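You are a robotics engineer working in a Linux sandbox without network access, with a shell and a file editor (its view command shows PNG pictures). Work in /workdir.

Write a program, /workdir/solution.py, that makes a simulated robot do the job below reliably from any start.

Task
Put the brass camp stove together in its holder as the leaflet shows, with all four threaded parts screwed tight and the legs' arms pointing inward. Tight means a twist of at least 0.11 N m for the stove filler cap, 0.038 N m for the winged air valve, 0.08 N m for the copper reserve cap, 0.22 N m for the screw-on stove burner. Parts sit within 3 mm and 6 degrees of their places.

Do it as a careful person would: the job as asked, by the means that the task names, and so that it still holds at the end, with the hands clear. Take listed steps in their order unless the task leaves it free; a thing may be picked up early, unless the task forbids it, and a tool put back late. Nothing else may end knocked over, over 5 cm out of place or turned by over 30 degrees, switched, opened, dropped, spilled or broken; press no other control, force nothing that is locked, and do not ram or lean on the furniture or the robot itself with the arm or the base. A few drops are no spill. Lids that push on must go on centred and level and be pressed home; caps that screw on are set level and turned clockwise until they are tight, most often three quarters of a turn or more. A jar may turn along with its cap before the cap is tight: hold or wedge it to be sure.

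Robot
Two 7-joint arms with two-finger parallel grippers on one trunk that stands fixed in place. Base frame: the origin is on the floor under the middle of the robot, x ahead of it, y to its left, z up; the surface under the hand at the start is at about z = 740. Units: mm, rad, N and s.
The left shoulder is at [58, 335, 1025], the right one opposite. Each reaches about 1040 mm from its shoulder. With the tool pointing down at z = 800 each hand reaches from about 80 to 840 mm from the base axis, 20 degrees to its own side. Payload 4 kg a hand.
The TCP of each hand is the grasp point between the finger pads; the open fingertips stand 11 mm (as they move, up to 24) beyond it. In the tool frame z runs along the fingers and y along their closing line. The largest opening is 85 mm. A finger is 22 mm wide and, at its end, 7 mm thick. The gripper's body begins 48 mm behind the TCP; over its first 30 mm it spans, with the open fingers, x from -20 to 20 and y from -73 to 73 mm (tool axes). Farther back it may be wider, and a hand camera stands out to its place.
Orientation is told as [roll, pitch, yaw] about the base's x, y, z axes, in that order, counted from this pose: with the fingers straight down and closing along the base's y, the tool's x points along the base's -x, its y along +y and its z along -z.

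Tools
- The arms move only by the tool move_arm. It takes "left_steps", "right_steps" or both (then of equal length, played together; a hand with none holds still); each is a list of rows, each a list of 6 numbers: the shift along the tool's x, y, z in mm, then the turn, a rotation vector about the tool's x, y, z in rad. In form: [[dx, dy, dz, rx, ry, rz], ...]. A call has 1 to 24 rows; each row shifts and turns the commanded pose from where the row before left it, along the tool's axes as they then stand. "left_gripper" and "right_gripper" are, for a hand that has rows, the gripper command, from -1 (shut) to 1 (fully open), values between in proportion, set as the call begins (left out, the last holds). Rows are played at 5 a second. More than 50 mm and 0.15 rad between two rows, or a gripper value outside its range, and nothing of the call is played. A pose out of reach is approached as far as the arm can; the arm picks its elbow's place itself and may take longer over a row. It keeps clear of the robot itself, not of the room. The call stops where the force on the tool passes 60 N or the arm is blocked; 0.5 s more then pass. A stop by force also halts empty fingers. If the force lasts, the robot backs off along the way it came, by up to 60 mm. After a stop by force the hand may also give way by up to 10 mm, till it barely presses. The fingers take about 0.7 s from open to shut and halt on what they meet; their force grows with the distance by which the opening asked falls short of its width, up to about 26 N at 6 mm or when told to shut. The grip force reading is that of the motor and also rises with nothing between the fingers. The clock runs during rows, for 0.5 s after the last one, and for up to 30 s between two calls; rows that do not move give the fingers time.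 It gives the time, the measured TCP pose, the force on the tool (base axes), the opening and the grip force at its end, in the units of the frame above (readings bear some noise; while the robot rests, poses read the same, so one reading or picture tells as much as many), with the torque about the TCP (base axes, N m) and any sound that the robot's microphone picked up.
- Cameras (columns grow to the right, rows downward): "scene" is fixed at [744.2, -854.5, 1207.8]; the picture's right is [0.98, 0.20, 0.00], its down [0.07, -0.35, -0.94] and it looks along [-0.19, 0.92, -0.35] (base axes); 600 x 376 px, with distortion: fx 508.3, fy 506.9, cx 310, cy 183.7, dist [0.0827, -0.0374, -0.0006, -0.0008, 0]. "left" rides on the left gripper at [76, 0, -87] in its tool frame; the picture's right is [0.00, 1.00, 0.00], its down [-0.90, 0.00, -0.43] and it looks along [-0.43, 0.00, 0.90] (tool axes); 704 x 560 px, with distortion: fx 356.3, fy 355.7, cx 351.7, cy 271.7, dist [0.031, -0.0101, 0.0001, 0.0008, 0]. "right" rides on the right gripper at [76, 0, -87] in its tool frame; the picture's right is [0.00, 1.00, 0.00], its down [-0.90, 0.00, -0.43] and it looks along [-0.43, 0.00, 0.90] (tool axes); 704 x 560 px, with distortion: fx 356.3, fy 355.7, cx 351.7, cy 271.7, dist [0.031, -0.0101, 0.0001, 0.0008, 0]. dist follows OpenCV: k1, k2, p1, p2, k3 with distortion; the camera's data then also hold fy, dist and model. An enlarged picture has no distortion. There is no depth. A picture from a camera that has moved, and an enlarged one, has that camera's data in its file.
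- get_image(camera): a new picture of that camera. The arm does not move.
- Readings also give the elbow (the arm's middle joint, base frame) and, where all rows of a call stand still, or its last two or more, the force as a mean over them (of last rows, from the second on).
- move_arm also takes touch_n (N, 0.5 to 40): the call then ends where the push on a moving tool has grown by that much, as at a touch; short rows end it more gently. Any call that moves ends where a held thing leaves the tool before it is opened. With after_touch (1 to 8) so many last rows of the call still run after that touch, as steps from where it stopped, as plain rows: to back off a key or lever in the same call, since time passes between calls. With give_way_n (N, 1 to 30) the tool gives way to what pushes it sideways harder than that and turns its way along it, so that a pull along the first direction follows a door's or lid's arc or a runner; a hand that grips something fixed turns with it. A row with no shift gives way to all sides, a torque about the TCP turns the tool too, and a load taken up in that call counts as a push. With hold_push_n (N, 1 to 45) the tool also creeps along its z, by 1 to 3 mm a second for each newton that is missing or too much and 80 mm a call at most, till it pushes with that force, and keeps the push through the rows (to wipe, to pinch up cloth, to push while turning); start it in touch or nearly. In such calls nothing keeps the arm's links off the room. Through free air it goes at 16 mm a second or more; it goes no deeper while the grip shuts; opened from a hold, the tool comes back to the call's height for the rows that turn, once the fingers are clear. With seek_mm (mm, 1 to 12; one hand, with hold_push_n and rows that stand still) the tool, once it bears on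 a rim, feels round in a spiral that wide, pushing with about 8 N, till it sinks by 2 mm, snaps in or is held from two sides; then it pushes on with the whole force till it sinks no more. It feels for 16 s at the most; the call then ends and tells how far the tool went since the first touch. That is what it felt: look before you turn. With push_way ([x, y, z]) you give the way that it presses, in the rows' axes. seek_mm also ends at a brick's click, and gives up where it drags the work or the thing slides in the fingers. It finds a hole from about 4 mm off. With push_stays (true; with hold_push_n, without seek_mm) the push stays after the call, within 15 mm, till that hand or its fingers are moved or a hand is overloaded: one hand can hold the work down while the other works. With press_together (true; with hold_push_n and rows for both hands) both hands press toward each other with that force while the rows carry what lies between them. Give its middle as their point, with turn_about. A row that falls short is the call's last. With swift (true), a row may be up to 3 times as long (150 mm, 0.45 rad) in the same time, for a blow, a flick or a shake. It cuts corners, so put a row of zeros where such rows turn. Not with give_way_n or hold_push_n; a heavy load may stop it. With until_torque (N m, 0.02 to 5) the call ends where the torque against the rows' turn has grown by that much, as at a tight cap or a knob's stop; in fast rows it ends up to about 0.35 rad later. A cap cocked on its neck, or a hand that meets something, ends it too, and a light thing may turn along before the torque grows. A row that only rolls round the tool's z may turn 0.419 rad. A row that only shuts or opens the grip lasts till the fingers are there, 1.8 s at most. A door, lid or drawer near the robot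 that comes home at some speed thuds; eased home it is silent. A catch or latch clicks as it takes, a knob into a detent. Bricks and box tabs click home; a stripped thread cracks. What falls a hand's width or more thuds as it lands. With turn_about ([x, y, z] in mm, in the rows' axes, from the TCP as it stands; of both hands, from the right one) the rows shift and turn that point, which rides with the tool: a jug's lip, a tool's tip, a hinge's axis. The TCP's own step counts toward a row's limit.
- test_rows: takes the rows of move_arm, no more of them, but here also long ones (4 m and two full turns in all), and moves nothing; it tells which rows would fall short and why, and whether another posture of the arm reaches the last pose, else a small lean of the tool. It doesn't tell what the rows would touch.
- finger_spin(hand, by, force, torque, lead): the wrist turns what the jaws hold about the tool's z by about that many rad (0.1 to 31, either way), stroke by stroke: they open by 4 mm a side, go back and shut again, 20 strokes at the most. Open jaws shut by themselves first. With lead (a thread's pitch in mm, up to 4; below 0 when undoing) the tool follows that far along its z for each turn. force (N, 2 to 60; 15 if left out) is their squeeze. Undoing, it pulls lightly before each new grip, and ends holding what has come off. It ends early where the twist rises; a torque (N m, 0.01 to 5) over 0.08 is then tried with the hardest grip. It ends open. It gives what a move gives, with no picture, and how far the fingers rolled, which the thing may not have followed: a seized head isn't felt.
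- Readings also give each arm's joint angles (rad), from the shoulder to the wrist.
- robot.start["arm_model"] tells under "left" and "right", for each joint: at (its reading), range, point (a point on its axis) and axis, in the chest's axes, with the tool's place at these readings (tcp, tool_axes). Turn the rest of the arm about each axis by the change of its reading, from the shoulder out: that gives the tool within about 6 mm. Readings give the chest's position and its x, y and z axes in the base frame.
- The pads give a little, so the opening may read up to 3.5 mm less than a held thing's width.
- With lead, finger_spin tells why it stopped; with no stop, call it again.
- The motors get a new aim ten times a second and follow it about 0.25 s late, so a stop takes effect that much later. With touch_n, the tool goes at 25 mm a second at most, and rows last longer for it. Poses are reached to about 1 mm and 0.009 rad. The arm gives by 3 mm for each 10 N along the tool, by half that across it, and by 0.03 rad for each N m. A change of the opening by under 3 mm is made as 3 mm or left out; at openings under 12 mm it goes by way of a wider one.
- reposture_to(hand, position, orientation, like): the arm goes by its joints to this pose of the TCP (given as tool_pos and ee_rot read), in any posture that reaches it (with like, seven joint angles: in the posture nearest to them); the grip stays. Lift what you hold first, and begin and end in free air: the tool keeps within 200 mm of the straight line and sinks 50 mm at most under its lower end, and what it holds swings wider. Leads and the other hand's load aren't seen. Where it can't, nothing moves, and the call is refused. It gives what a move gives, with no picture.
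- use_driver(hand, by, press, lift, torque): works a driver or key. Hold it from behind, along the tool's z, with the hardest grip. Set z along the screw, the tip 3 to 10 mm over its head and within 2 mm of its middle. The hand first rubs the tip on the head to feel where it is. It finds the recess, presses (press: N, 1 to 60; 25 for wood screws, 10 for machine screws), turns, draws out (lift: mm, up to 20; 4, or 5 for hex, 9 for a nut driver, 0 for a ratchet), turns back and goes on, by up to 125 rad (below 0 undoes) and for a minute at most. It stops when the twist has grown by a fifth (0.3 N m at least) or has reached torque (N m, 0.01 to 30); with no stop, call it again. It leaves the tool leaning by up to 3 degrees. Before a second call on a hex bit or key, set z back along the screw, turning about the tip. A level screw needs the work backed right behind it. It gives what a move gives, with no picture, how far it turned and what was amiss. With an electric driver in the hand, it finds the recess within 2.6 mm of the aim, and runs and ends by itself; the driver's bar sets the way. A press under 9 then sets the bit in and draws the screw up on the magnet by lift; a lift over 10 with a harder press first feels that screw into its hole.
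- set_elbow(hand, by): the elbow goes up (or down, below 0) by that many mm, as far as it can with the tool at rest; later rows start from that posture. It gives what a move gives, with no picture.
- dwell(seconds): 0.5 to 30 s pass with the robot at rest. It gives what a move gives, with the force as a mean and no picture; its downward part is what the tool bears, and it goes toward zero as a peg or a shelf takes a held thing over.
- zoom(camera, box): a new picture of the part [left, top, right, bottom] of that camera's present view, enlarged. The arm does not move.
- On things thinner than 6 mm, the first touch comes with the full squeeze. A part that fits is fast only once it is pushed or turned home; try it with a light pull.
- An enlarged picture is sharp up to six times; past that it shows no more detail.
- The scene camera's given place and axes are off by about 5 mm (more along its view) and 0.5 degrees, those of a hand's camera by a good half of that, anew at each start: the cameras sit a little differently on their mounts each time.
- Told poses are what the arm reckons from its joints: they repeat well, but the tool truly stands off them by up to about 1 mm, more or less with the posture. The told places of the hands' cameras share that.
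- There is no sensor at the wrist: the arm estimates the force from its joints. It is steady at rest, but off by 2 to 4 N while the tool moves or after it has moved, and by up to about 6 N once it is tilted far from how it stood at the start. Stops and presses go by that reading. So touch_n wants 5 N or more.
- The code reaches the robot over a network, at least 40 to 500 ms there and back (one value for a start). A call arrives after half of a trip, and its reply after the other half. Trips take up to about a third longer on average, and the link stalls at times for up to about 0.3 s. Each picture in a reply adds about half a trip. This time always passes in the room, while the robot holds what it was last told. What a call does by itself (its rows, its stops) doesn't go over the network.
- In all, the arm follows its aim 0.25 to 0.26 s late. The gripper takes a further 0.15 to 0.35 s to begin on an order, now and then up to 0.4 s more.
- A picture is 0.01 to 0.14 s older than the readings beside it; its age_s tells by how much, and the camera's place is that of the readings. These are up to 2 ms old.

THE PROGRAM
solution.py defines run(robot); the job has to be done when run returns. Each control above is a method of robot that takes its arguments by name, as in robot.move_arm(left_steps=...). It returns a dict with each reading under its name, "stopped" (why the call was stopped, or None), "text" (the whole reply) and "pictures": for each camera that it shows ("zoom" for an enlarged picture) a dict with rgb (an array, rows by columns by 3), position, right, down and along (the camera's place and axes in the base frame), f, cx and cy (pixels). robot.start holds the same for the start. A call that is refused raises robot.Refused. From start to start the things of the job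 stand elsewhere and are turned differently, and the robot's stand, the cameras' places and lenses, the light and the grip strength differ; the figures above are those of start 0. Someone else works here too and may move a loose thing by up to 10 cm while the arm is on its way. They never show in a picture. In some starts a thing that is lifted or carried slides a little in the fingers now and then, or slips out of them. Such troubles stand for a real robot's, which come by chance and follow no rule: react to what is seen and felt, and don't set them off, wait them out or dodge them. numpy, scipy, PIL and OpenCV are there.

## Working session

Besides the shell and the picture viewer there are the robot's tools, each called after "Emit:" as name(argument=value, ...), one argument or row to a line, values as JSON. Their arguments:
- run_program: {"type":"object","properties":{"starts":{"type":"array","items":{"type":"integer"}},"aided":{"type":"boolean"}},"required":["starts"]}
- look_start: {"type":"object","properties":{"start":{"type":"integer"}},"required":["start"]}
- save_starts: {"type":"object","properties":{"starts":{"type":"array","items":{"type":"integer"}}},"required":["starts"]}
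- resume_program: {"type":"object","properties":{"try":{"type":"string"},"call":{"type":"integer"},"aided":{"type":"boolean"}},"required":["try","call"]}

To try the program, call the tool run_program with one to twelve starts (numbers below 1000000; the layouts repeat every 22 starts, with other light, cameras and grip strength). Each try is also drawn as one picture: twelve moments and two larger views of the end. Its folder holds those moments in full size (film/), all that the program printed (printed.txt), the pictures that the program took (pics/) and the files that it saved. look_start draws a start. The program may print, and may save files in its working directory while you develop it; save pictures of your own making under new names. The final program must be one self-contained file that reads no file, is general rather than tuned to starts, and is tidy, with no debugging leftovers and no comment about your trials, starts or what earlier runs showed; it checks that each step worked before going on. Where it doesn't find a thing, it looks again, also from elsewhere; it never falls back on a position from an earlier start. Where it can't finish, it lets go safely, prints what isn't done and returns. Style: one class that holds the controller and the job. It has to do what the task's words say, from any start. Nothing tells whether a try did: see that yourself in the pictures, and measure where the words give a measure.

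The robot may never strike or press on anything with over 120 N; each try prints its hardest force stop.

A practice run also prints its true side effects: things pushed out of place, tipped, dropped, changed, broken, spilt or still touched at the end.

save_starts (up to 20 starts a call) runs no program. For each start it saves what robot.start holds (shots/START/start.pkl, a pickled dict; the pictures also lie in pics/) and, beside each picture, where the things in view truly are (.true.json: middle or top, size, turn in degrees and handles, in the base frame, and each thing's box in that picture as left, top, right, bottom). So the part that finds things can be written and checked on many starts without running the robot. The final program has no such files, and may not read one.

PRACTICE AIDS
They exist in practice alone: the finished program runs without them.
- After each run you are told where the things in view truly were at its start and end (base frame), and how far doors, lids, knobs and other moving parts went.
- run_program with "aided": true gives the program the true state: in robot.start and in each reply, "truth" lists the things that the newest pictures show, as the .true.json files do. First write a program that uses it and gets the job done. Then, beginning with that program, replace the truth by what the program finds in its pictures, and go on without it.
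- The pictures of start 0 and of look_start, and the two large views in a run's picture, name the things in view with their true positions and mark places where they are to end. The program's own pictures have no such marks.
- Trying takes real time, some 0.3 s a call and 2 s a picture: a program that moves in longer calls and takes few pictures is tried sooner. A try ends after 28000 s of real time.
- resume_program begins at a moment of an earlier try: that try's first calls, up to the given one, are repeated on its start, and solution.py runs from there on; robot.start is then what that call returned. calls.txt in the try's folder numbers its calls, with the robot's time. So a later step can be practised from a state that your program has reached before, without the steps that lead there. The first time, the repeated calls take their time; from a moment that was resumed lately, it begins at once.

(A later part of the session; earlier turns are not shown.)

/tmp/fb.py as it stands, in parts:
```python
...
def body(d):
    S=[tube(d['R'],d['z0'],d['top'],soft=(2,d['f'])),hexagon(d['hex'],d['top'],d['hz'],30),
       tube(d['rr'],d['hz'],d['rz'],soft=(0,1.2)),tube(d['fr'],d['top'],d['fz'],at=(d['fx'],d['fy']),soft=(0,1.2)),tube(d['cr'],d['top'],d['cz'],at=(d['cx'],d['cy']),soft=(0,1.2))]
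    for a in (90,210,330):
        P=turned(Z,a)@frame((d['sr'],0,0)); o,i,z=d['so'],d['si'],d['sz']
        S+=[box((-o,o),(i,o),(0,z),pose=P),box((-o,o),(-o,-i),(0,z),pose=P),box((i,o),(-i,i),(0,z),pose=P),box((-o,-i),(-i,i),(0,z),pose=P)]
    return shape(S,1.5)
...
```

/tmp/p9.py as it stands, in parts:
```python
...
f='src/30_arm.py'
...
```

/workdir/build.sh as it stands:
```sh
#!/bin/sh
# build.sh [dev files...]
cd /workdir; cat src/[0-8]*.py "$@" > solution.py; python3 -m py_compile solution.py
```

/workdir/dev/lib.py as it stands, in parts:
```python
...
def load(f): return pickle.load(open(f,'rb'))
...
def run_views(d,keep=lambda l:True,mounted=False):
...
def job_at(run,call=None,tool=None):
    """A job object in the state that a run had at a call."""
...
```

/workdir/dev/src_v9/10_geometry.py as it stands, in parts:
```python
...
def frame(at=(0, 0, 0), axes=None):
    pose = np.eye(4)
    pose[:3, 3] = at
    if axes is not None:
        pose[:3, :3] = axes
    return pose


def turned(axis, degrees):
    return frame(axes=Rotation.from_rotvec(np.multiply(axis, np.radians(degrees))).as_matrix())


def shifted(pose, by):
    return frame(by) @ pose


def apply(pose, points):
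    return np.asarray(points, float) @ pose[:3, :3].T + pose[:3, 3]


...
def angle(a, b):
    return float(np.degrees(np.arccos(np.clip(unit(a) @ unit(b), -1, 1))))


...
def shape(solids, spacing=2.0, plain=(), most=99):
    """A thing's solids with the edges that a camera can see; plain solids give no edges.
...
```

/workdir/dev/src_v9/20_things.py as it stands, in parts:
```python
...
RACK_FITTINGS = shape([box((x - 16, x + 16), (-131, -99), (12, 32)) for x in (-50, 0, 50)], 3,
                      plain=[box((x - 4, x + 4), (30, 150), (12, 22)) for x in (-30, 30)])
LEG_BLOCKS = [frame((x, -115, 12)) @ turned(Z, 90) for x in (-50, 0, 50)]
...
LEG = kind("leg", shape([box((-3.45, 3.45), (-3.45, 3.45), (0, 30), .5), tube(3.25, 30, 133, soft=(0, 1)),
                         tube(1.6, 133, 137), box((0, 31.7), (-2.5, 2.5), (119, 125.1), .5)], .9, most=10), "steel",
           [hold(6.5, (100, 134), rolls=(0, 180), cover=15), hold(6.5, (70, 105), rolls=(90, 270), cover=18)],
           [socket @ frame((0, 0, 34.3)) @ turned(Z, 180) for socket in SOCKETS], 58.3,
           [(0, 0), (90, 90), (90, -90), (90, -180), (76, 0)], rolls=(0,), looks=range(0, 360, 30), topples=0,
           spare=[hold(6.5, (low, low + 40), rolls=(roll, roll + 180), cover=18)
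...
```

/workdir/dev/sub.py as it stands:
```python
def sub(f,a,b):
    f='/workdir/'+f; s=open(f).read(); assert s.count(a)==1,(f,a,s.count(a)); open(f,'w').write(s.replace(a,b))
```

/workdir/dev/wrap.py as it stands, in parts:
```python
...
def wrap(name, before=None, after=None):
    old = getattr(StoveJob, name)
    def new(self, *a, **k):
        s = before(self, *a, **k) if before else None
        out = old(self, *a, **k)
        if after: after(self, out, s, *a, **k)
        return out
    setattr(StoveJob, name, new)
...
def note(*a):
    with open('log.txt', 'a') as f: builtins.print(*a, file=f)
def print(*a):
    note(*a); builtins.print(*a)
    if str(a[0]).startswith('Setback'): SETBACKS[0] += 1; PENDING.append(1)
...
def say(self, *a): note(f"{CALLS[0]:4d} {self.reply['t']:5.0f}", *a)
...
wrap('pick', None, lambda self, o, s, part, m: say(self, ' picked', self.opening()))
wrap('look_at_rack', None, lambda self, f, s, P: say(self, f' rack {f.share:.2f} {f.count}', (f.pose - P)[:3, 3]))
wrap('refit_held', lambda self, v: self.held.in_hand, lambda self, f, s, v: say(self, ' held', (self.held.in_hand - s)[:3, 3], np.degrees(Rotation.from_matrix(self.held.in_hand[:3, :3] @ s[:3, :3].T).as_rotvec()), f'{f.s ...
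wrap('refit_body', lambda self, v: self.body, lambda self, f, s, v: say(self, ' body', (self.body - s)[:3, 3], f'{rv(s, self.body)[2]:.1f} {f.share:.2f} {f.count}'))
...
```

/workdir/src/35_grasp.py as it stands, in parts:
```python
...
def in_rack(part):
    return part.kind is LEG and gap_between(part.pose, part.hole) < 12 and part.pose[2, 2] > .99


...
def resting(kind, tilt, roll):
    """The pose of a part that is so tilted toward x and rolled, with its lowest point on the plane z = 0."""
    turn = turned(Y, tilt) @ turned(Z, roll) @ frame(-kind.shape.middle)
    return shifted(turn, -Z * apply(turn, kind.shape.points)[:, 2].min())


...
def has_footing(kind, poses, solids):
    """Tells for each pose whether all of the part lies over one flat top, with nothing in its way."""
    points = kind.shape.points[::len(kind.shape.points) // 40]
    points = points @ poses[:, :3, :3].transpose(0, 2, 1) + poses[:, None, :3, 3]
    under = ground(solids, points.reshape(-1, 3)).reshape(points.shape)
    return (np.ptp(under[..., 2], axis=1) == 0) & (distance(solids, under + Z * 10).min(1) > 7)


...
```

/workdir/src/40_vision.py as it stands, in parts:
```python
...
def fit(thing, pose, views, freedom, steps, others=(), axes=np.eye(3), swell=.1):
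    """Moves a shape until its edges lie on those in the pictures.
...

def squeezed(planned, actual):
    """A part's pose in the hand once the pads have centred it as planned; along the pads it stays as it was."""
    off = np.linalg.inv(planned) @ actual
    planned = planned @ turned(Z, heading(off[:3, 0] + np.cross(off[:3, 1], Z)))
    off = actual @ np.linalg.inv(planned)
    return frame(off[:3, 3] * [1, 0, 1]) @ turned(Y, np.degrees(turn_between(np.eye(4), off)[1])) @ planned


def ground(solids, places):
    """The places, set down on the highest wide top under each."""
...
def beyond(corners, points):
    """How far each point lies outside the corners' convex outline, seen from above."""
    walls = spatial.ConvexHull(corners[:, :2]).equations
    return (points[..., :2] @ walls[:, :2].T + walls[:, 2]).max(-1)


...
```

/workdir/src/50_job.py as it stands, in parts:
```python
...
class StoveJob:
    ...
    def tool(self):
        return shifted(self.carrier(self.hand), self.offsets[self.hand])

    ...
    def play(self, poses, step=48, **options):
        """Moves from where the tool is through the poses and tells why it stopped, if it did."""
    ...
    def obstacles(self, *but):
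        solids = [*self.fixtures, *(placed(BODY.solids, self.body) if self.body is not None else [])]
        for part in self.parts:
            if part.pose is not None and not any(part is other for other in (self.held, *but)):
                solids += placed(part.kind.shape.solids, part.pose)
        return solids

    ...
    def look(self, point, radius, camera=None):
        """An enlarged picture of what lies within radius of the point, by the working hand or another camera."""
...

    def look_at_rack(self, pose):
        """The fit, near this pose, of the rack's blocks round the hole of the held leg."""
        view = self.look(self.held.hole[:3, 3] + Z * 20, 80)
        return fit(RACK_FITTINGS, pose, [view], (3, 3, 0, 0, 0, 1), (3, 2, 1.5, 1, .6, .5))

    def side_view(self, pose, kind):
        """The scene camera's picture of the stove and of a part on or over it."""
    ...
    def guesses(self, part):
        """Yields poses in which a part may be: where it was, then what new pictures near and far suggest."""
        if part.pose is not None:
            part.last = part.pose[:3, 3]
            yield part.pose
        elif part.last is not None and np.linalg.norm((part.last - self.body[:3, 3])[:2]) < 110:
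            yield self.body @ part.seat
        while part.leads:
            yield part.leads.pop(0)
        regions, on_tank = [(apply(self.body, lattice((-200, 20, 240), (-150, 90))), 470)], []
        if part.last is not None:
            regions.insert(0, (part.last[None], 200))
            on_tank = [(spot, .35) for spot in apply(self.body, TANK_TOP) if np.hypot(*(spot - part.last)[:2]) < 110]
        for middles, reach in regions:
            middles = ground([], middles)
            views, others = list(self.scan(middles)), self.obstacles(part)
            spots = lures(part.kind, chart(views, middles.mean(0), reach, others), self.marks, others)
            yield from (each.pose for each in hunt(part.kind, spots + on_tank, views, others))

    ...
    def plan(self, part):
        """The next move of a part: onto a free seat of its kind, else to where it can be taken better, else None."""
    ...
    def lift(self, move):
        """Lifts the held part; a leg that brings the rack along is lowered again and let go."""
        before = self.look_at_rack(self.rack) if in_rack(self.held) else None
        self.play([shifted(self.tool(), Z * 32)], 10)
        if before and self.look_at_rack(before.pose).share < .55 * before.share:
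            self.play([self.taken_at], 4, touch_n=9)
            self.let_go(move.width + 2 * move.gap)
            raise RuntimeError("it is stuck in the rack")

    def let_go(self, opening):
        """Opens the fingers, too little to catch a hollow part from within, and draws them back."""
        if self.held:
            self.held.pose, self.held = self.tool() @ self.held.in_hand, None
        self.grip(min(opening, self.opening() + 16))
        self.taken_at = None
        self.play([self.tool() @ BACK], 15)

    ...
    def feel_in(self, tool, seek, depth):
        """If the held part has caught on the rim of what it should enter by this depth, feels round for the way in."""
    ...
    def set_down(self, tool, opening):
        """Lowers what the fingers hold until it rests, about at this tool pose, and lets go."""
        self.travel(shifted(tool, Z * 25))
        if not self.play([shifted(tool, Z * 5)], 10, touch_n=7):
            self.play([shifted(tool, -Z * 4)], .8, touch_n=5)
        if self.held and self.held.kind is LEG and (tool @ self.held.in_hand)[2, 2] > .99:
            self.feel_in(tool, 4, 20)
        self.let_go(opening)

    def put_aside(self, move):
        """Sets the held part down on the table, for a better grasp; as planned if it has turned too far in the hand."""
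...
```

```bash
cd /workdir; cp dev/solution_050.py solution.py; cut -c1-180 $(ls -d runs/*_start214 | tail -1)/log.txt
```

```text
 807  1426  rack 0.70 218 [-0.  -0.5  0. ]
 810  1428  rack 0.12 218 [0.1 0.1 0. ]
 811  1430    touch=9 [324.6 100.  896.7] F [0.1 0.2 0.5] Mz 0.07 gap 6.4 r5 the force on the tool ch
 811  1430  let go at [-201.  -139.5   23. ]
Setback it is stuck in the rack
 813  1432  RECOVER 18.8 0.0
 813  1432 == leg real 12
 822  1454  WEAK l [365.2 163.9 847.8] tilt 91.5 moved 107 [3, 0.19, 0.2, 0.88]
hunt leg [([355, -76, 742], 0.26), ([320, -41, 742], 0.26)]
 841  1533  WEAK l [ 400.6 -122.2  742.1] tilt 89.3 moved 4 [3, 0.18, 0.19, 0.97]
 850  1563  WEAK l [269.4  10.3 746.6] tilt 89.8 moved 5 [3, 0.22, 0.23, 0.96]
 859  1592  WEAK l [258.7  20.2 745.2] tilt 89.8 moved 136 [3, 0.26, 0.28, 0.96]
 868  1621  WEAK l [439.6 329.9 752.9] tilt 90.3 moved 7 [3, 0.18, 0.19, 0.93]
 877  1648  WEAK l [447.4 248.  781.6] tilt 89.9 moved 23 [3, 0.27, 0.28, 0.85]
 886  1680  WEAK l [288.9 -14.1 739.5] tilt 90.3 moved 148 [3, 0.14, 0.29, 0.81]
 895  1712  WEAK l [257.6  19.3 739.8] tilt 89.6 moved 3 [3, 0.15, 0.2, 0.89]
 904  1742  WEAK l [375.9 264.9 748.1] tilt 87.4 moved 12 [3, 0.09, 0.23, 0.95]
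 913  1769  WEAK l [348.2 128.2 783.3] tilt 91.6 moved 154 [3, 0.31, 0.32, 0.93]
 922  1798  WEAK l [245.1 134.6 754.3] tilt 90.6 moved 1 [3, 0.23, 0.24, 0.97]
hunt leg [([394, 185, 773], 0.29), ([165, 148, 750], 0.25)]
 968  1908  WEAK r [343.3 121.8 778.3] tilt 89.7 moved 24 [3, 0.26, 0.27, 0.92]
 977  1937  WEAK r [169.4  81.  754.4] tilt 91.3 moved 135 [3, 0.23, 0.24, 0.97]
 986  1968  WEAK r [251.2  80.  747.9] tilt 86.7 moved 9 [3, 0.18, 0.18, 0.95]
 995  1996  WEAK r [330.3   1.5 752.5] tilt 90.0 moved 13 [3, 0.19, 0.2, 0.93]
1004  2022  WEAK r [279.3 177.5 776.2] tilt 90.8 moved 22 [3, 0.22, 0.23, 0.97]
1014  2057  WEAK l [553.6 315.7 776.5] tilt 90.5 moved 133 [3, 0.22, 0.22, 0.97]
1024  2094  WEAK l [351.8 229.  739.2] tilt 87.4 moved 130 [3, 0.07, 0.41, 0.78]
1033  2123  WEAK l [451.8 268.1 759.6] tilt 91.8 moved 145 [3, 0.19, 0.24, 0.92]
1043  2158  WEAK l [377.5 155.7 761.6] tilt 91.1 moved 6 [3, 0.12, 0.13, 0.87]
1053  2194  WEAK l [318.9  11.9 754. ] tilt 91.5 moved 18 [3, 0.21, 0.22, 0.96]
1053  2194  plan l seat 0 cost 101 w 6 gap 6 lean 47/45 tip [ 0.   7.8 79.7] 6s
1061  2223  reach: part moved [ 0.2 -1.1  0.1] err [0.1 1.  0.2]
1062  2224  picked 6.4
1067  2230  held [ 2.   4.9 12.4] [-0.9 -7.2  3.4] 0.57 217
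1067  2230  body [ 0.3 -0.2  0. ] 0.2 0.68 455
1071  2236  held [-10.5   5.7  -9. ] [-1.8 -1.7  5. ] 0.49 202
1071  2236  body [ 0.2 -0.1  0. ] 0.0 0.71 488
1075  2246    touch=5 [496.1  71.6 886.4] F [-2.6  2.5  0.1] Mz -0.1 gap 7.3 r13 the force on the tool ch
1076  2257    hold_=8 seek_=3 [490.7  77.8 879.5] F [-2.2  2.8  3.3] Mz -0.28 gap 6.4  since the first touch: [-6.1, 6.0, -6.7]
1078  2259    touch=5 [493.9  74.7 880.9] F [-1.   1.8 -1.5] Mz -0.09 gap 6.4 r3 the force on the tool ch
1078  2259  let go at [-65.1 -34.5  35.4]
1080  2262 == leg real 1214
1089  2281  WEAK l [454.4  43.2 846.8] tilt 93.0 moved 82 [3, 0.22, 0.23, 0.7]
hunt leg [([603, 91, 885], 0.3), ([536, 114, 850], 0.29)]
1107  2353  WEAK l [610.  100.1 816.6] tilt 1.3 moved 18 [3, 0.26, 0.27, 0.69]
1116  2386  WEAK l [489.9  73.  816.3] tilt 68.5 moved 7 [3, 0.23, 0.26, 0.55]
1125  2417  WEAK l [456.3 335.3 772.6] tilt 89.6 moved 25 [3, 0.19, 0.2, 0.95]
1134  2447  WEAK l [556.6 -41.6 859.7] tilt 91.2 moved 43 [3, 0.21, 0.22, 0.82]
1143  2478  WEAK l [513.6 120.  758.5] tilt 1.7 moved 99 [3, 0.21, 0.22, 0.61]
1152  2509  WEAK l [394.6  47.4 753.3] tilt 91.3 moved 12 [3, 0.15, 0.25, 0.96]
1161  2542  WEAK l [498.3  97.6 775.8] tilt 44.7 moved 116 [3, 0.24, 0.25, 0.66]
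1171  2578  WEAK l [557.3 202.  779.6] tilt 89.8 moved 23 [3, 0.29, 0.31, 0.8]
1180  2607  WEAK l [310.9 198.5 748. ] tilt 87.9 moved 133 [3, 0.15, 0.25, 0.95]
1189  2638  WEAK l [636.1  10.8 852.4] tilt 134.6 moved 58 [3, 0.21, 0.25, 0.77]
hunt leg [([528, 107, 829], 0.25), ([517, 10, 841], 0.22)]
1235  2752  WEAK r [574.3 167.6 814.5] tilt 74.5 moved 146 [3, 0.19, 0.2, 0.77]
1244  2783  WEAK r [476.3  58.5 812.6] tilt 76.2 moved 12 [3, 0.22, 0.24, 0.58]
1253  2816  WEAK r [182.1  94.7 738.1] tilt 90.0 moved 13 [3, 0.09, 0.25, 0.9]
1262  2848  WEAK r [551.1 145.7 835.2] tilt 90.3 moved 143 [3, 0.18, 0.19, 0.7]
1272  2882  WEAK l [554.5 485.1 763.3] tilt 89.5 moved 136 [3, 0.23, 0.24, 0.9]
1281  2911  WEAK l [511.2  25.2 759.3] tilt 88.8 moved 16 [3, 0.37, 0.38, 0.93]
1290  2942  WEAK l [617.7  97.7 824.5] tilt 0.8 moved 7 [3, 0.27, 0.28, 0.63]
1299  2971  WEAK l [562.6 -66.9 777.4] tilt 92.1 moved 28 [3, 0.24, 0.25, 0.69]
1308  3001  WEAK l [504.  149.3 833.1] tilt 86.3 moved 78 [3, 0.18, 0.19, 0.61]
1317  3031  WEAK l [655.5  27.9 855.9] tilt 114.3 moved 40 [3, 0.18, 0.24, 0.43]
1317  3031  plan r seat 0 cost 180 w 6 gap 6 lean 13/80 tip [ 0.   3.9 86.8] 1s
1325  3062  reach: part moved [-1.4  1.4  0.6] err [0.1 0.1 0.1]
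1326  3064  picked 6.4
1331  3072  held [-6.4 -0.1 27.5] [ -0.6 -20.8  -0.5] 0.53 258
1331  3072  body [ 0.3 -0.2  0. ] -0.1 0.65 388
1335  3078  held [ 1.3 -0.5  0. ] [-0.2  0.2 -0.7] 0.58 253
1335  3078  body [ 0.1 -0.2  0. ] 0.0 0.64 432
1337  3084    touch=5 [495.5  61.2 907.2] F [-0.9  0.1 -1. ] Mz -0.05 gap 6.4 r6 the force on the tool ch
1338  3102    hold_=8 seek_=3 [495.1  59.3 885.2] F [-0.9 -0.3 -2.2] Mz 0.13 gap 6.4 r3 it sank and bears again, ince the first touch: [0.1, -2.2, -22.3]
1340  3104    touch=5 [494.4  60.1 885.2] F [-0.5 -1.5 -1.5] Mz 0.22 gap 6.4 r2 the force on the tool ch
1340  3104  let go at [-60.4 -36.5  33.7]
1342  3107 == leg real 2690
1342  3107 UNWIND None [-0.457, 1.086, -1.187, 2.11, -0.253, -0.161, -1.702]
1351  3132  body [ 0.2 -0.2 -0. ] -0.1 0.49 628
1351  3132  found r [498.4  73.3 783.3] tilt 0.6 misfit [1.3 0.  0.6 1.2] [2, 0.65, 0.7, 0.86]
1351  3132 == leg real 2708
1357  3138  found r [354.   53.  751.9] tilt 3.0 moved 14 [2, 0.6, 0.65, 0.91]
1357  3138  plan r seat 0 cost 14 w 6 gap 6 lean 3/0 tip [ -0.  -0. 100.] 0s
1365  3154  reach: part moved [-0.6  0.7  0. ] err [0.6 0.5 0.3]
1369  3158  picked 6.4
1374  3166  held [-2.3 -0.   5.1] [0.3 0.8 0.1] 0.63 249
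1374  3166  body [-0.2  0.4 -0. ] 0.1 0.63 486
1378  3170  held [-2.7  0.2 -6.6] [-0.3 -3.   0.6] 0.65 230
1378  3170  body [-0.1  0.2 -0. ] 0.0 0.60 490
1383  3178    touch=5 [584.5 -10.8 931.7] F [-1.1 -0.1  0.3] Mz 0.19 gap 6.4 r5 the force on the tool ch
1384  3187    hold_=8 seek_=3 [583.4 -14.1 907.7] F [-0.3 -0.1  0. ] Mz 0.12 gap 6.4 r3 it sank and bears again, nce the first touch: [-1.3, -3.2, -24.0]
1386  3189    touch=5 [584.1 -11.7 907.7] F [-1.6 -3.1  4.5] Mz 0.03 gap 6.4 
1386  3189  let go at [ 61.9 -36.2  35.4]
1388  3192 == leg real 2787
1395  3199  body [-0.1 -0.3 -0. ] -0.2 0.41 836
1395  3199  found r [584.5 -13.3 783.3] tilt 1.1 misfit [ 0.4 -0.   1.1  1. ] [2, 0.63, 0.68, 0.8]
1395  3199 == pot ring real 2794
1402  3211  found l [462.6 234.  762.4] tilt 0.3 moved 14 [2, 0.7, 0.77, 0.86]
1402  3211  plan l seat 0 cost 13 w 28 gap 6 lean 0/0 tip [-0.  49.3 -4. ] 12s
1411  3236  reach: part moved [ 0.2 -0.  -0.3] err [-0.1 -0.8 -0.3]
1412  3237  picked 28.0
1417  3245  held [ 0.  -0.4 -0. ] [-0.1  0.1  0.3] 0.81 656
1417  3245  body [-0.5 -0.1  0. ] -0.1 0.66 442
1422  3255    touch=5 [552.5 104.1 927.8] F [ 1.8  1.1 -3. ] Mz 0.09 gap 28.0 r10 the force on the tool ch
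1422  3255  let go at [  0.1   0.1 159. ]
1424  3258 == pot ring real 2854
Stopped: TIME.
Not done: seating the pot ring.
calls 1425 real 2855 sim 3260.6
```

```bash
cd /workdir; export OMP_NUM_THREADS=1 OPENBLAS_NUM_THREADS=1; cat > /tmp/s.py <<'E'
exec(open('/workdir/dev/sub.py').read())
sub('src/50_job.py','''        """Lifts the held part; a leg that brings the rack along is lowered again and let go."""
        before = self.look_at_rack(self.rack) if in_rack(self.held) else None
        self.play([shifted(self.tool(), Z * 32)], 10)
        if before and self.look_at_rack(before.pose).share < .55 * before.share:
            self.play([self.taken_at], 4, touch_n=9)
            self.let_go(move.width + 2 * move.gap)
            raise RuntimeError("it is stuck in the rack")
''','''        """Lifts the held part; a leg whose first rise brings the rack along is lowered again and let go."""
        if in_rack(self.held):
            block = self.held.hole[:3, 3] + Z * 20
            rack = fit(RACK_FITTINGS, self.rack, [self.look(block, 80)], (3, 3, 0, 0, 0, 1), (3, 2, 1.5, 1, .6, .5))
            self.play([shifted(self.taken_at, Z * 12)], 6)
            if came_along(rack.pose, (self.tool() - self.taken_at)[:3, 3], self.look(block, 80)):
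                self.play([self.taken_at], 4)
                self.let_go(move.width + 2 * move.gap)
                raise RuntimeError("it is stuck in the rack")
        self.play([shifted(self.taken_at, Z * 32)], 10)
''')
sub('src/50_job.py','''    def look_at_rack(self, pose):
        """The fit, near this pose, of the rack's blocks round the hole of the held leg."""
        view = self.look(self.held.hole[:3, 3] + Z * 20, 80)
        return fit(RACK_FITTINGS, pose, [view], (3, 3, 0, 0, 0, 1), (3, 2, 1.5, 1, .6, .5))

''','')
sub('src/40_vision.py','''def squeezed(planned, actual):
''','''def came_along(rack, shift, view):
    """Tells whether a picture shows the rack's blocks shifted by so much rather than where they were."""
    stayed, moved = (fit(RACK_FITTINGS, pose, [view], (.2, .2, .2, .2, .2, .2), (.8, .5)).share
                     for pose in (rack, shifted(rack, shift)))
    return moved > stayed + .05


def squeezed(planned, actual):
''')
sub('src/50_job.py','''            yield self.body @ part.seat
''','''            yield self.body @ part.seat
        if part.kind is LEG and np.linalg.norm((part.last - part.hole[:3, 3])[:2]) < 60:
            yield part.hole
''')
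sub('dev/wrap.py',"wrap('look_at_rack', None, lambda self, f, s, P: say(self, f' rack {f.share:.2f} {f.count}', (f.pose - P)[:3, 3]))\n",
"""_came = came_along
def came_along(rack, shift, view):
    note('  rack stayed/moved', [round(fit(RACK_FITTINGS, pose, [view], (.2,) * 6, (.8, .5)).share, 2) for pose in (rack, shifted(rack, shift))], shift); return _came(rack, shift, view)
""")
E
python3 /tmp/s.py; echo "UNTIL = 11; TIME_LIMIT = 1620" >> dev/jam214.py; ./build.sh dev/wrap.py dev/jam214.py
```

```text
(no output)
```

Emit:
resume_program(
  try="050_start214",
  call=805,
  aided=true,
)

```text
start 214: the program ran to its end; ended at 1545 s after 90 calls; force stops 0; side effects: none; picture: runs/056_start214/film.png
truly, at the start (base frame, mm): spirit cup middle [368.0, -14.0, 746.0], turned -116.0 degrees; inner flame cap middle [461.0, -61.0, 749.0], turned -123.0 degrees; black outer flame cap middle [655.0, -260.0, 757.0], turned -35.0 degrees; stove windshield middle [356.0, 186.0, 787.0], turned -47.0 degrees; stove leg middle [303.0, 150.0, 820.0], turned -137.0 degrees; stove leg middle [337.0, 114.0, 820.0], turned -137.0 degrees; stove leg middle [372.0, 77.0, 820.0], turned -137.0 degrees; iron pot ring middle [474.0, 243.0, 768.0], turned -47.0 degrees; stove filler cap middle [776.0, -187.0, 751.0], turned -38.0 degrees; winged air valve middle [692.0, 137.0, 746.0], turned -33.0 degrees; copper reserve cap middle [509.0, -17.0, 749.0], turned -21.0 degrees; screw-on stove burner middle [424.0, 9.0, 757.0], turned 166.0 degrees; stove frame board middle [409.0, 181.0, 756.0], turned -47.0 degrees; brass stove body middle [575.0, 57.0, 796.0], turned -45.0 degrees; stove leaflet middle [766.0, 276.0, 873.0], turned -42.0 degrees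; stove burner board middle [702.0, -102.0, 751.0], turned -44.0 degrees
truly, at the end (base frame, mm): spirit cup middle [565.0, 57.0, 833.0], turned 168.0 degrees; black outer flame cap middle [565.0, 56.0, 882.0], turned -18.0 degrees; stove windshield middle [566.0, 56.0, 850.0], turned -62.0 degrees; stove leg middle [606.0, 96.0, 851.0], turned 44.0 degrees; stove leg middle [512.0, 71.0, 851.0], turned 164.0 degrees; stove leg middle [579.0, 3.0, 851.0], turned -76.0 degrees; iron pot ring middle [470.0, 239.0, 768.0], turned -46.0 degrees; stove filler cap middle [534.0, 25.0, 828.0], turned -1.0 degrees; winged air valve middle [534.0, 25.0, 842.0], turned 179.0 degrees; screw-on stove burner middle [566.0, 57.0, 857.0], turned -152.0 degrees; light switch rocker middle [802.0, 660.0, 1193.0], turned to 7.0 degrees (shut -7.0, open 7.0)
truly, parts that move: light switch rocker turns from -7 (shut) to 7 (open) degrees: 7 at the start, 7 to 7 on the way, 7 at the end
Setback it is stuck in the rack
Stopped: UNTIL.
Not done: seating the pot ring.
calls 895 real 135 sim 1544.6
```

```bash
cd /workdir; cp dev/solution_050.py solution.py; cut -c1-180 $(ls -d runs/*_start214 | tail -1)/log.txt
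```

```text
  rack stayed/moved [0.17, 0.3] [-0.2 -1.5 12.2]
 811  1430  let go at [-200.7 -139.9   10.9]
Setback it is stuck in the rack
 813  1433  RECOVER 18.8 0.1
 813  1433 == leg real 12
 819  1441  found l [321.4  95.  752.9] tilt 3.4 moved 9 [2, 0.55, 0.6, 0.86]
 819  1441  plan l seat 0 cost 19 w 6 gap 6 lean 3/0 tip [  0.   0. 100.] 7s
 826  1457  reach: part moved [ 0.   1.1 -0.2] err [-0.  -0.  -0.2]
 830  1461  picked 6.4
  rack stayed/moved [0.78, 0.2] [ 0.2  0.1 12. ]
 840  1472  held [-0.1  0.1 -0.7] [-0.1 -0.2  0.6] 0.71 292
 840  1472  body [-0.2  0.1 -0. ] -0.2 0.71 631
 845  1483    touch=5 [497.2  76.  907.1] F [ 1.8 -1.3  0. ] Mz 0.12 gap 6.4 r16 the force on the tool ch
 845  1483  let go at [-61.1 -34.8  34.6]
 847  1485 == leg real 71
 854  1492  body [-0.1  0.  -0. ] -0.1 0.61 871
 854  1492  found l [496.9  75.9 783.7] tilt 1.1 misfit [1.4 0.4 1.1 0.7] [2, 0.62, 0.66, 0.81]
 854  1492 == leg real 78
 860  1499  found l [356.5  59.8 752.7] tilt 2.5 moved 7 [2, 0.73, 0.78, 0.91]
 860  1499  plan l seat 0 cost 13 w 6 gap 6 lean 2/0 tip [ -0.  -0. 100.] 0s
 868  1508  reach: part moved [ 0.1  0.4 -0. ] err [-0.2  0.5  0.5]
 872  1512  picked 6.4
  rack stayed/moved [0.84, 0.21] [ 0.3  0.3 12.1]
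 882  1523  held [-0.5  0.1  1.5] [-0.1  0.6  0.6] 0.72 262
 882  1523  body [-0.  -0.3  0. ] -0.1 0.60 612
 885  1532    touch=5 [583.1 -13.8 907.9] F [-0.3  0.2  1.4] Mz 0.14 gap 6.4 
 885  1532  let go at [ 61.2 -35.9  32.5]
 887  1534 == leg real 126
 894  1540  body [-0.1 -0.2  0. ] -0.0 0.58 932
 894  1540  found l [582.7 -13.  783. ] tilt 1.3 misfit [ 1.  -0.3  1.3  0.7] [2, 0.71, 0.77, 0.93]
Stopped: UNTIL.
Not done: seating the pot ring.
calls 895 real 135 sim 1544.6
```

```bash
cd /workdir; export OMP_NUM_THREADS=1 OPENBLAS_NUM_THREADS=1; cat > /tmp/l.py <<'E'
exec(open('/workdir/dev/lib.py').read())
rack=load('/workdir/dev/cal214.pkl')[4]
V=run_views('/workdir/runs/056_start214',lambda l:l['held'] is not None and l['camera']!='scene' and l['tool'][0,3]<400,True)
print([v.log['call'] for v in V])
for a,b in zip(V[::2],V[1::2]):
    before=fit(RACK_FITTINGS,rack,[a],(3,3,0,0,0,1),(3,2,1.5,1,.6,.5))
    print(round(before.share,2),(before.pose-rack)[:3,3],[round(fit(RACK_FITTINGS,before.pose,[b],fr,st).share,2) for fr,st in (((.2,)*6,(.8,.5)),((.5,.5,0,0,0,.3),(1,.6,.5)),((3,3,0,0,0,1),(1.5,1,.6,.5)))])
# how well the blocks show in the last look before a grasp, over many logged runs
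out=[]
for d in sorted(glob.glob('/workdir/runs/049_start*')):
    job=job_at(d.split('/')[-1]); legs=[p for p in job.parts if p.kind is LEG]; R=legs[0].hole@np.linalg.inv(LEG_BLOCKS[0])
    W=run_views(d,lambda l:l['tag']=='leg' and l['camera']!='scene' and not l['held'] and min(np.hypot(*(l['tool']-p.hole)[:2,3]) for p in legs)<14 and l['tool'][2,3]<930,True)
    out+=[round(fit(RACK_FITTINGS,R,[w],(3,3,0,0,0,1),(3,2,1.5,1,.6,.5)).share,2) for w in W]
print(sorted(out))
E
python3 /tmp/l.py
```

```text
[807, 810, 832, 835, 874, 877]
0.7 [-0.   -0.49  0.  ] [0.17, 0.24, 0.25]
0.78 [-3.76 -5.26  0.  ] [0.78, 0.78, 0.78]
0.84 [-3.42 -5.24 -0.  ] [0.84, 0.84, 0.85]
[0.72, 0.72, 0.73, 0.74, 0.74, 0.74, 0.74, 0.76, 0.76, 0.76, 0.76, 0.77, 0.77, 0.78, 0.78, 0.78, 0.79, 0.79, 0.8, 0.81, 0.81, 0.82, 0.82, 0.82, 0.82, 0.82, 0.83, 0.84, 0.84, 0.85, 0.85, 0.88, 0.89, 0.91]
```

```bash
cd /workdir; export OMP_NUM_THREADS=1 OPENBLAS_NUM_THREADS=1; cat > /tmp/s.py <<'E'
exec(open('/workdir/dev/sub.py').read())
s=open('/workdir/src/40_vision.py').read(); a=s.index('def came_along'); b=s.index('def squeezed(')
open('/workdir/src/40_vision.py','w').write(s[:a]+s[b:])
s=open('/workdir/dev/wrap.py').read(); a=s.index('_came = came_along'); b=s.index("wrap('refit_held',")
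open('/workdir/dev/wrap.py','w').write(s[:a]+s[b:])
sub('src/50_job.py','''            if came_along(rack.pose, (self.tool() - self.taken_at)[:3, 3], self.look(block, 80)):
''','''            if fit(RACK_FITTINGS, rack.pose, [self.look(block, 80)], [.2] * 6, (.8, .5)).share < rack.share - .3:
''')
E
python3 /tmp/s.py; f=$(grep -l "plan r \[358.6 -39.3 752" runs/04*/log.txt); echo $f; grep -B3 -A28 "plan r \[358.6 -39.3 752" $f | cut -c1-170; diff -r dev/src_v9 src
```

```text
runs/046_start2/log.txt
1182  2549  WEAK r [413.1 -93.9 817.6] tilt 87.3 moved 101 [3, 0.14, 0.15, 0.79]
hunt leg [([391, -63, 820], 0.34), ([168, -24, 742], 0.33)]
1197  2607  found r [390.4 -70.5 752.2] tilt 2.9 moved 12 [2, 0.49, 0.54, 0.83]
1197  2607  plan r [358.6 -39.3 752. ] 0 cost 23 w 6 gap 6 lean 40/40 tip [-0.  -5.1 45.9] 44s
1206  2650  reach: part moved [-0.4  1.2  0.9] err [-0.  -0.   0.9]
1210  2654  picked 6.4
1213  2657  held [-0.4 -0.1  0.6] [-0.1 -0.4 -0.1] 0.70 92
1215  2660    touch=7 [352.7 -30.4 838.6] F [-1.2 -4.6  0.6] Mz 0.23 gap 6.4 r2 the force on the tool ch
1216  2677    hold_=8 seek_=4 [352.9 -30.1 838.3] F [-2.4 -4.1  6.2] Mz 0.15 gap 6.4   since the first touch: [0.1, 0.0, -0.2]
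1218  2679    touch=5 [352.9 -29.7 838.1] F [-1.9 -3.7 -0.6] Mz 0.27 gap 6.4 r3 the force on the tool ch
1218  2679  let go at [-179.5 -162.3   23.5]
1220  2682 == leg real 4546
1221  2684    [321.7  -0.7 998.8] F [ 0.5 -2.2  1.3] Mz -0.03 gap 18.8  heard: thud, thud, thud
1229  2699  WEAK r [317.7   3.5 869.1] tilt 109.7 moved 113 [3, 0.14, 0.15, 0.84]
hunt leg [([467, -239, 769], 0.36), ([321, 51, 743], 0.22)]
1248  2776  WEAK r [ 427.  -202.7  778.2] tilt 91.8 moved 28 [3, 0.2, 0.21, 0.97]
1257  2805  WEAK r [282.5   9.5 749.4] tilt 88.5 moved 125 [3, 0.16, 0.26, 0.95]
1266  2831  WEAK r [401.1 176.9 745.7] tilt 90.7 moved 152 [3, 0.18, 0.19, 0.97]
1275  2858  WEAK r [306.   33.4 748.7] tilt 87.7 moved 9 [3, 0.18, 0.19, 0.96]
1284  2887  WEAK r [ 311.8 -105.4  738.4] tilt 90.2 moved 16 [3, 0.12, 0.31, 0.93]
1293  2916  WEAK r [331.9 109.9 742.9] tilt 87.5 moved 140 [3, 0.19, 0.2, 0.93]
1302  2945  WEAK r [ 515.2 -295.   758.9] tilt 88.1 moved 56 [3, 0.11, 0.12, 0.97]
1311  2978  WEAK r [233.9   6.2 754.2] tilt 92.7 moved 123 [3, 0.14, 0.15, 0.97]
1320  3007  WEAK r [186.7  20.7 742.5] tilt 91.4 moved 4 [3, 0.19, 0.21, 0.96]
1329  3036  WEAK r [ 346.5 -101.6  748.1] tilt 88.0 moved 126 [3, 0.19, 0.21, 0.94]
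hunt leg [([663, 22, 752], 0.31), ([297, 24, 751], 0.21)]
1374  3135  WEAK r [721.4 -38.9 739.1] tilt 88.9 moved 17 [3, 0.19, 0.6, 0.89]
1383  3161  WEAK r [343.2  72.4 748.8] tilt 88.9 moved 2 [3, 0.19, 0.22, 0.94]
1392  3187  WEAK r [264.6  -9.5 748.7] tilt 88.7 moved 148 [3, 0.24, 0.25, 0.94]
1401  3215  WEAK r [745.4 -47.4 763.7] tilt 88.0 moved 118 [3, 0.24, 0.25, 0.93]
1410  3244  WEAK r [649.8  33.  743.1] tilt 89.2 moved 4 [3, 0.23, 0.4, 0.95]
1419  3272  WEAK r [420.2 154.  749.3] tilt 89.3 moved 17 [3, 0.24, 0.25, 0.95]
diff -r dev/src_v9/35_grasp.py src/35_grasp.py
131,132c131,132
<     """The poses in which a leg may be stood back in its hole in the rack, to be taken from above."""
<     return Record(poses=np.array([hole @ turned(Z, roll) for roll in ANY_ROLL]), costs=0, rise=30,
---
>     """The poses in which a leg may be stood back in its square hole in the rack, to be taken from above."""
>     return Record(poses=np.array([hole @ turned(Z, roll) for roll in range(0, 360, 90)]), costs=0, rise=30,
133a134,144
> 
> 
> def in_rack(part):
>     return part.kind is LEG and gap_between(part.pose, part.hole) < 12 and part.pose[2, 2] > .99
> 
> 
> def squared(part):
>     """The pose of a part; a leg in the rack is taken to stand square in its hole, as it binds there if twisted."""
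>     if not in_rack(part):
>         return part.pose
>     return part.pose @ turned(Z, 45 - (heading(part.pose[:3, 0]) - heading(part.hole[:3, 0]) + 45) % 90)
diff -r dev/src_v9/50_job.py src/50_job.py
18c18
<         self.body, self.fixtures, self.marks = None, [], np.zeros((0, 3))
---
>         self.body, self.rack, self.fixtures, self.marks = None, None, [], np.zeros((0, 3))
247c247
<         rack = self.survey_board(RACK, RACK_FITTINGS, views)
---
>         self.rack = self.survey_board(RACK, RACK_FITTINGS, views)
252c252
<             part.pose = part.hole = rack @ block
---
>             part.pose = part.hole = self.rack @ block
292a293,294
>         if part.kind is LEG and np.linalg.norm((part.last - part.hole[:3, 3])[:2]) < 60:
>             yield part.hole
392c394
<         """Takes hold of a part and lifts it; a leg is first stood upright, lest it jam in its hole."""
---
>         """Takes hold of a part; a leg is then stood upright and square, lest it jam in its hole."""
407c409
<             self.settle(plumb(part.pose, 10) @ np.linalg.inv(part.in_hand))
---
>             self.settle(plumb(squared(part), 10) @ np.linalg.inv(part.in_hand))
409c411,422
<         self.play([shifted(self.tool(), Z * 32)], 10)
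---
> 
>     def lift(self, move):
>         """Lifts the held part; a leg whose first rise brings the rack along is lowered again and let go."""
>         if in_rack(self.held):
>             block = self.held.hole[:3, 3] + Z * 20
>             rack = fit(RACK_FITTINGS, self.rack, [self.look(block, 80)], (3, 3, 0, 0, 0, 1), (3, 2, 1.5, 1, .6, .5))
>             self.play([shifted(self.taken_at, Z * 12)], 6)
>             if fit(RACK_FITTINGS, rack.pose, [self.look(block, 80)], [.2] * 6, (.8, .5)).share < rack.share - .3:
>                 self.play([self.taken_at], 4)
>                 self.let_go(move.width + 2 * move.gap)
>                 raise RuntimeError("it is stuck in the rack")
>         self.play([shifted(self.taken_at, Z * 32)], 10)
644a658
>         part.pose = squared(part)
648a663
>         self.lift(move)
```

```bash
cd /workdir; export OMP_NUM_THREADS=1 OPENBLAS_NUM_THREADS=1; cat > /tmp/s.py <<'E'
exec(open('/workdir/dev/sub.py').read())
sub('src/50_job.py','''            self.feel_in(tool, 4, 20)
''','''            self.feel_in(tool, 4, 20)
            if self.tool()[2, 3] - tool[2, 3] > 13:
                raise RuntimeError("it does not go into its hole")
''')
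E
python3 /tmp/s.py; cat > /tmp/p.py <<'E'
exec(open('/workdir/dev/lib.py').read())
rng=np.random.default_rng(int(sys.argv[1])); t0=time.time()
for run in sys.argv[2:]:
    SS=load(f'/workdir/runs/{run}/states.pkl'); call=min(c for c,S in SS.items() if S['parts'][7]['done'])
    for _ in range(2):
        job=job_at(run,call); part=job.parts[8]; solids=job.obstacles(part)
        for k in range(999):
            at=(part.hole[:3,3]+job.body[:3,3])/2+rng.uniform(-170,170,3); P=frame(ground(solids,at[None])[0])@turned(Z,rng.uniform(0,360))@resting(LEG,90,rng.choice([90,-90]))
            if has_footing(LEG,P[None],solids)[0] and beyond(job.marks,P[:3,3])<20: break
        part.pose=P; t=time.time(); m=job.plan(part)
        print(run,apply(P,LEG.shape.middle).round(),m and (m.hand,'seat' if m.goal.final else 'rack' if m.place[2,2]>.99 else 'aside',round(m.cost),round(angle(-m.end[:3,2],Z))),round(time.time()-t),flush=True)
E
(timeout 280 python3 /tmp/p.py 1 049_start2 049_start12 049_start19 049_start113 > /tmp/p1.txt 2>&1 &  timeout 280 python3 /tmp/p.py 2 049_start4 049_start15 049_start25 049_start120 > /tmp/p2.txt 2>&1; wait); cat /tmp/p1.txt /tmp/p2.txt
```

```text
049_start2 [ 386. -143.  743.] ('left', 'seat', 196, 85) 9
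049_start2 [414.  21. 755.] ('right', 'aside', 134, 14) 44
049_start12 [436. 117. 755.] ('left', 'aside', 129, 14) 12
049_start12 [318. -42. 743.] ('left', 'seat', 180, 85) 3
049_start19 [299.  20. 743.] ('right', 'seat', 183, 85) 3
049_start19 [454. -19. 743.] ('right', 'seat', 186, 85) 3
049_start113 [393. -79. 743.] ('left', 'seat', 184, 85) 1
049_start113 [397. -86. 743.] ('left', 'seat', 184, 85) 1
049_start4 [490. 131. 755.] ('left', 'aside', 136, 19) 45
049_start4 [617. -86. 743.] ('left', 'aside', 131, 14) 12
049_start15 [340.  28. 743.] ('right', 'seat', 187, 85) 2
049_start15 [552. -73. 743.] ('right', 'seat', 189, 85) 2
049_start25 [434. -55. 743.] ('right', 'seat', 201, 90) 1
049_start25 [393. -39. 743.] ('left', 'seat', 191, 90) 3
049_start120 [455. -17. 743.] ('left', 'seat', 195, 90) 3
049_start120 [362. -16. 743.] ('left', 'seat', 186, 85) 1
```

```bash
cd /workdir; ./build.sh; awk 'length>120' solution.py; grep -c "development\|pickle" solution.py; cp solution.py dev/solution_057.py; rm -rf dev/src_v10; cp -r src dev/src_v10; md5sum solution.py; python3 - <<'E'
import ast,re,collections,builtins
src=open('solution.py').read(); t=ast.parse(src)
names=collections.Counter(re.findall(r'\b[A-Za-z_]\w*\b',src))
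print('unused',[n.name for n in ast.walk(t) if isinstance(n,ast.FunctionDef) and names[n.name]<2])
bound={n.id for n in ast.walk(t) if isinstance(n,ast.Name) and isinstance(n.ctx,ast.Store)}|{n.name for n in ast.walk(t) if isinstance(n,(ast.FunctionDef,ast.ClassDef,ast.ExceptHandler))}|{n.arg for n in ast.walk(t) if isinstance(n,ast.arg)}|{(a.asname or a.name) for n in ast.walk(t) if isinstance(n,(ast.Import,ast.ImportFrom)) for a in n.names}|set(dir(builtins))
print('undefined',{n.id for n in ast.walk(t) if isinstance(n,ast.Name)}-bound)
E
```

```text
0
d315cd367fcdc4bc2c9b812962dbe26f  solution.py
unused ['__init__']
undefined set()
```

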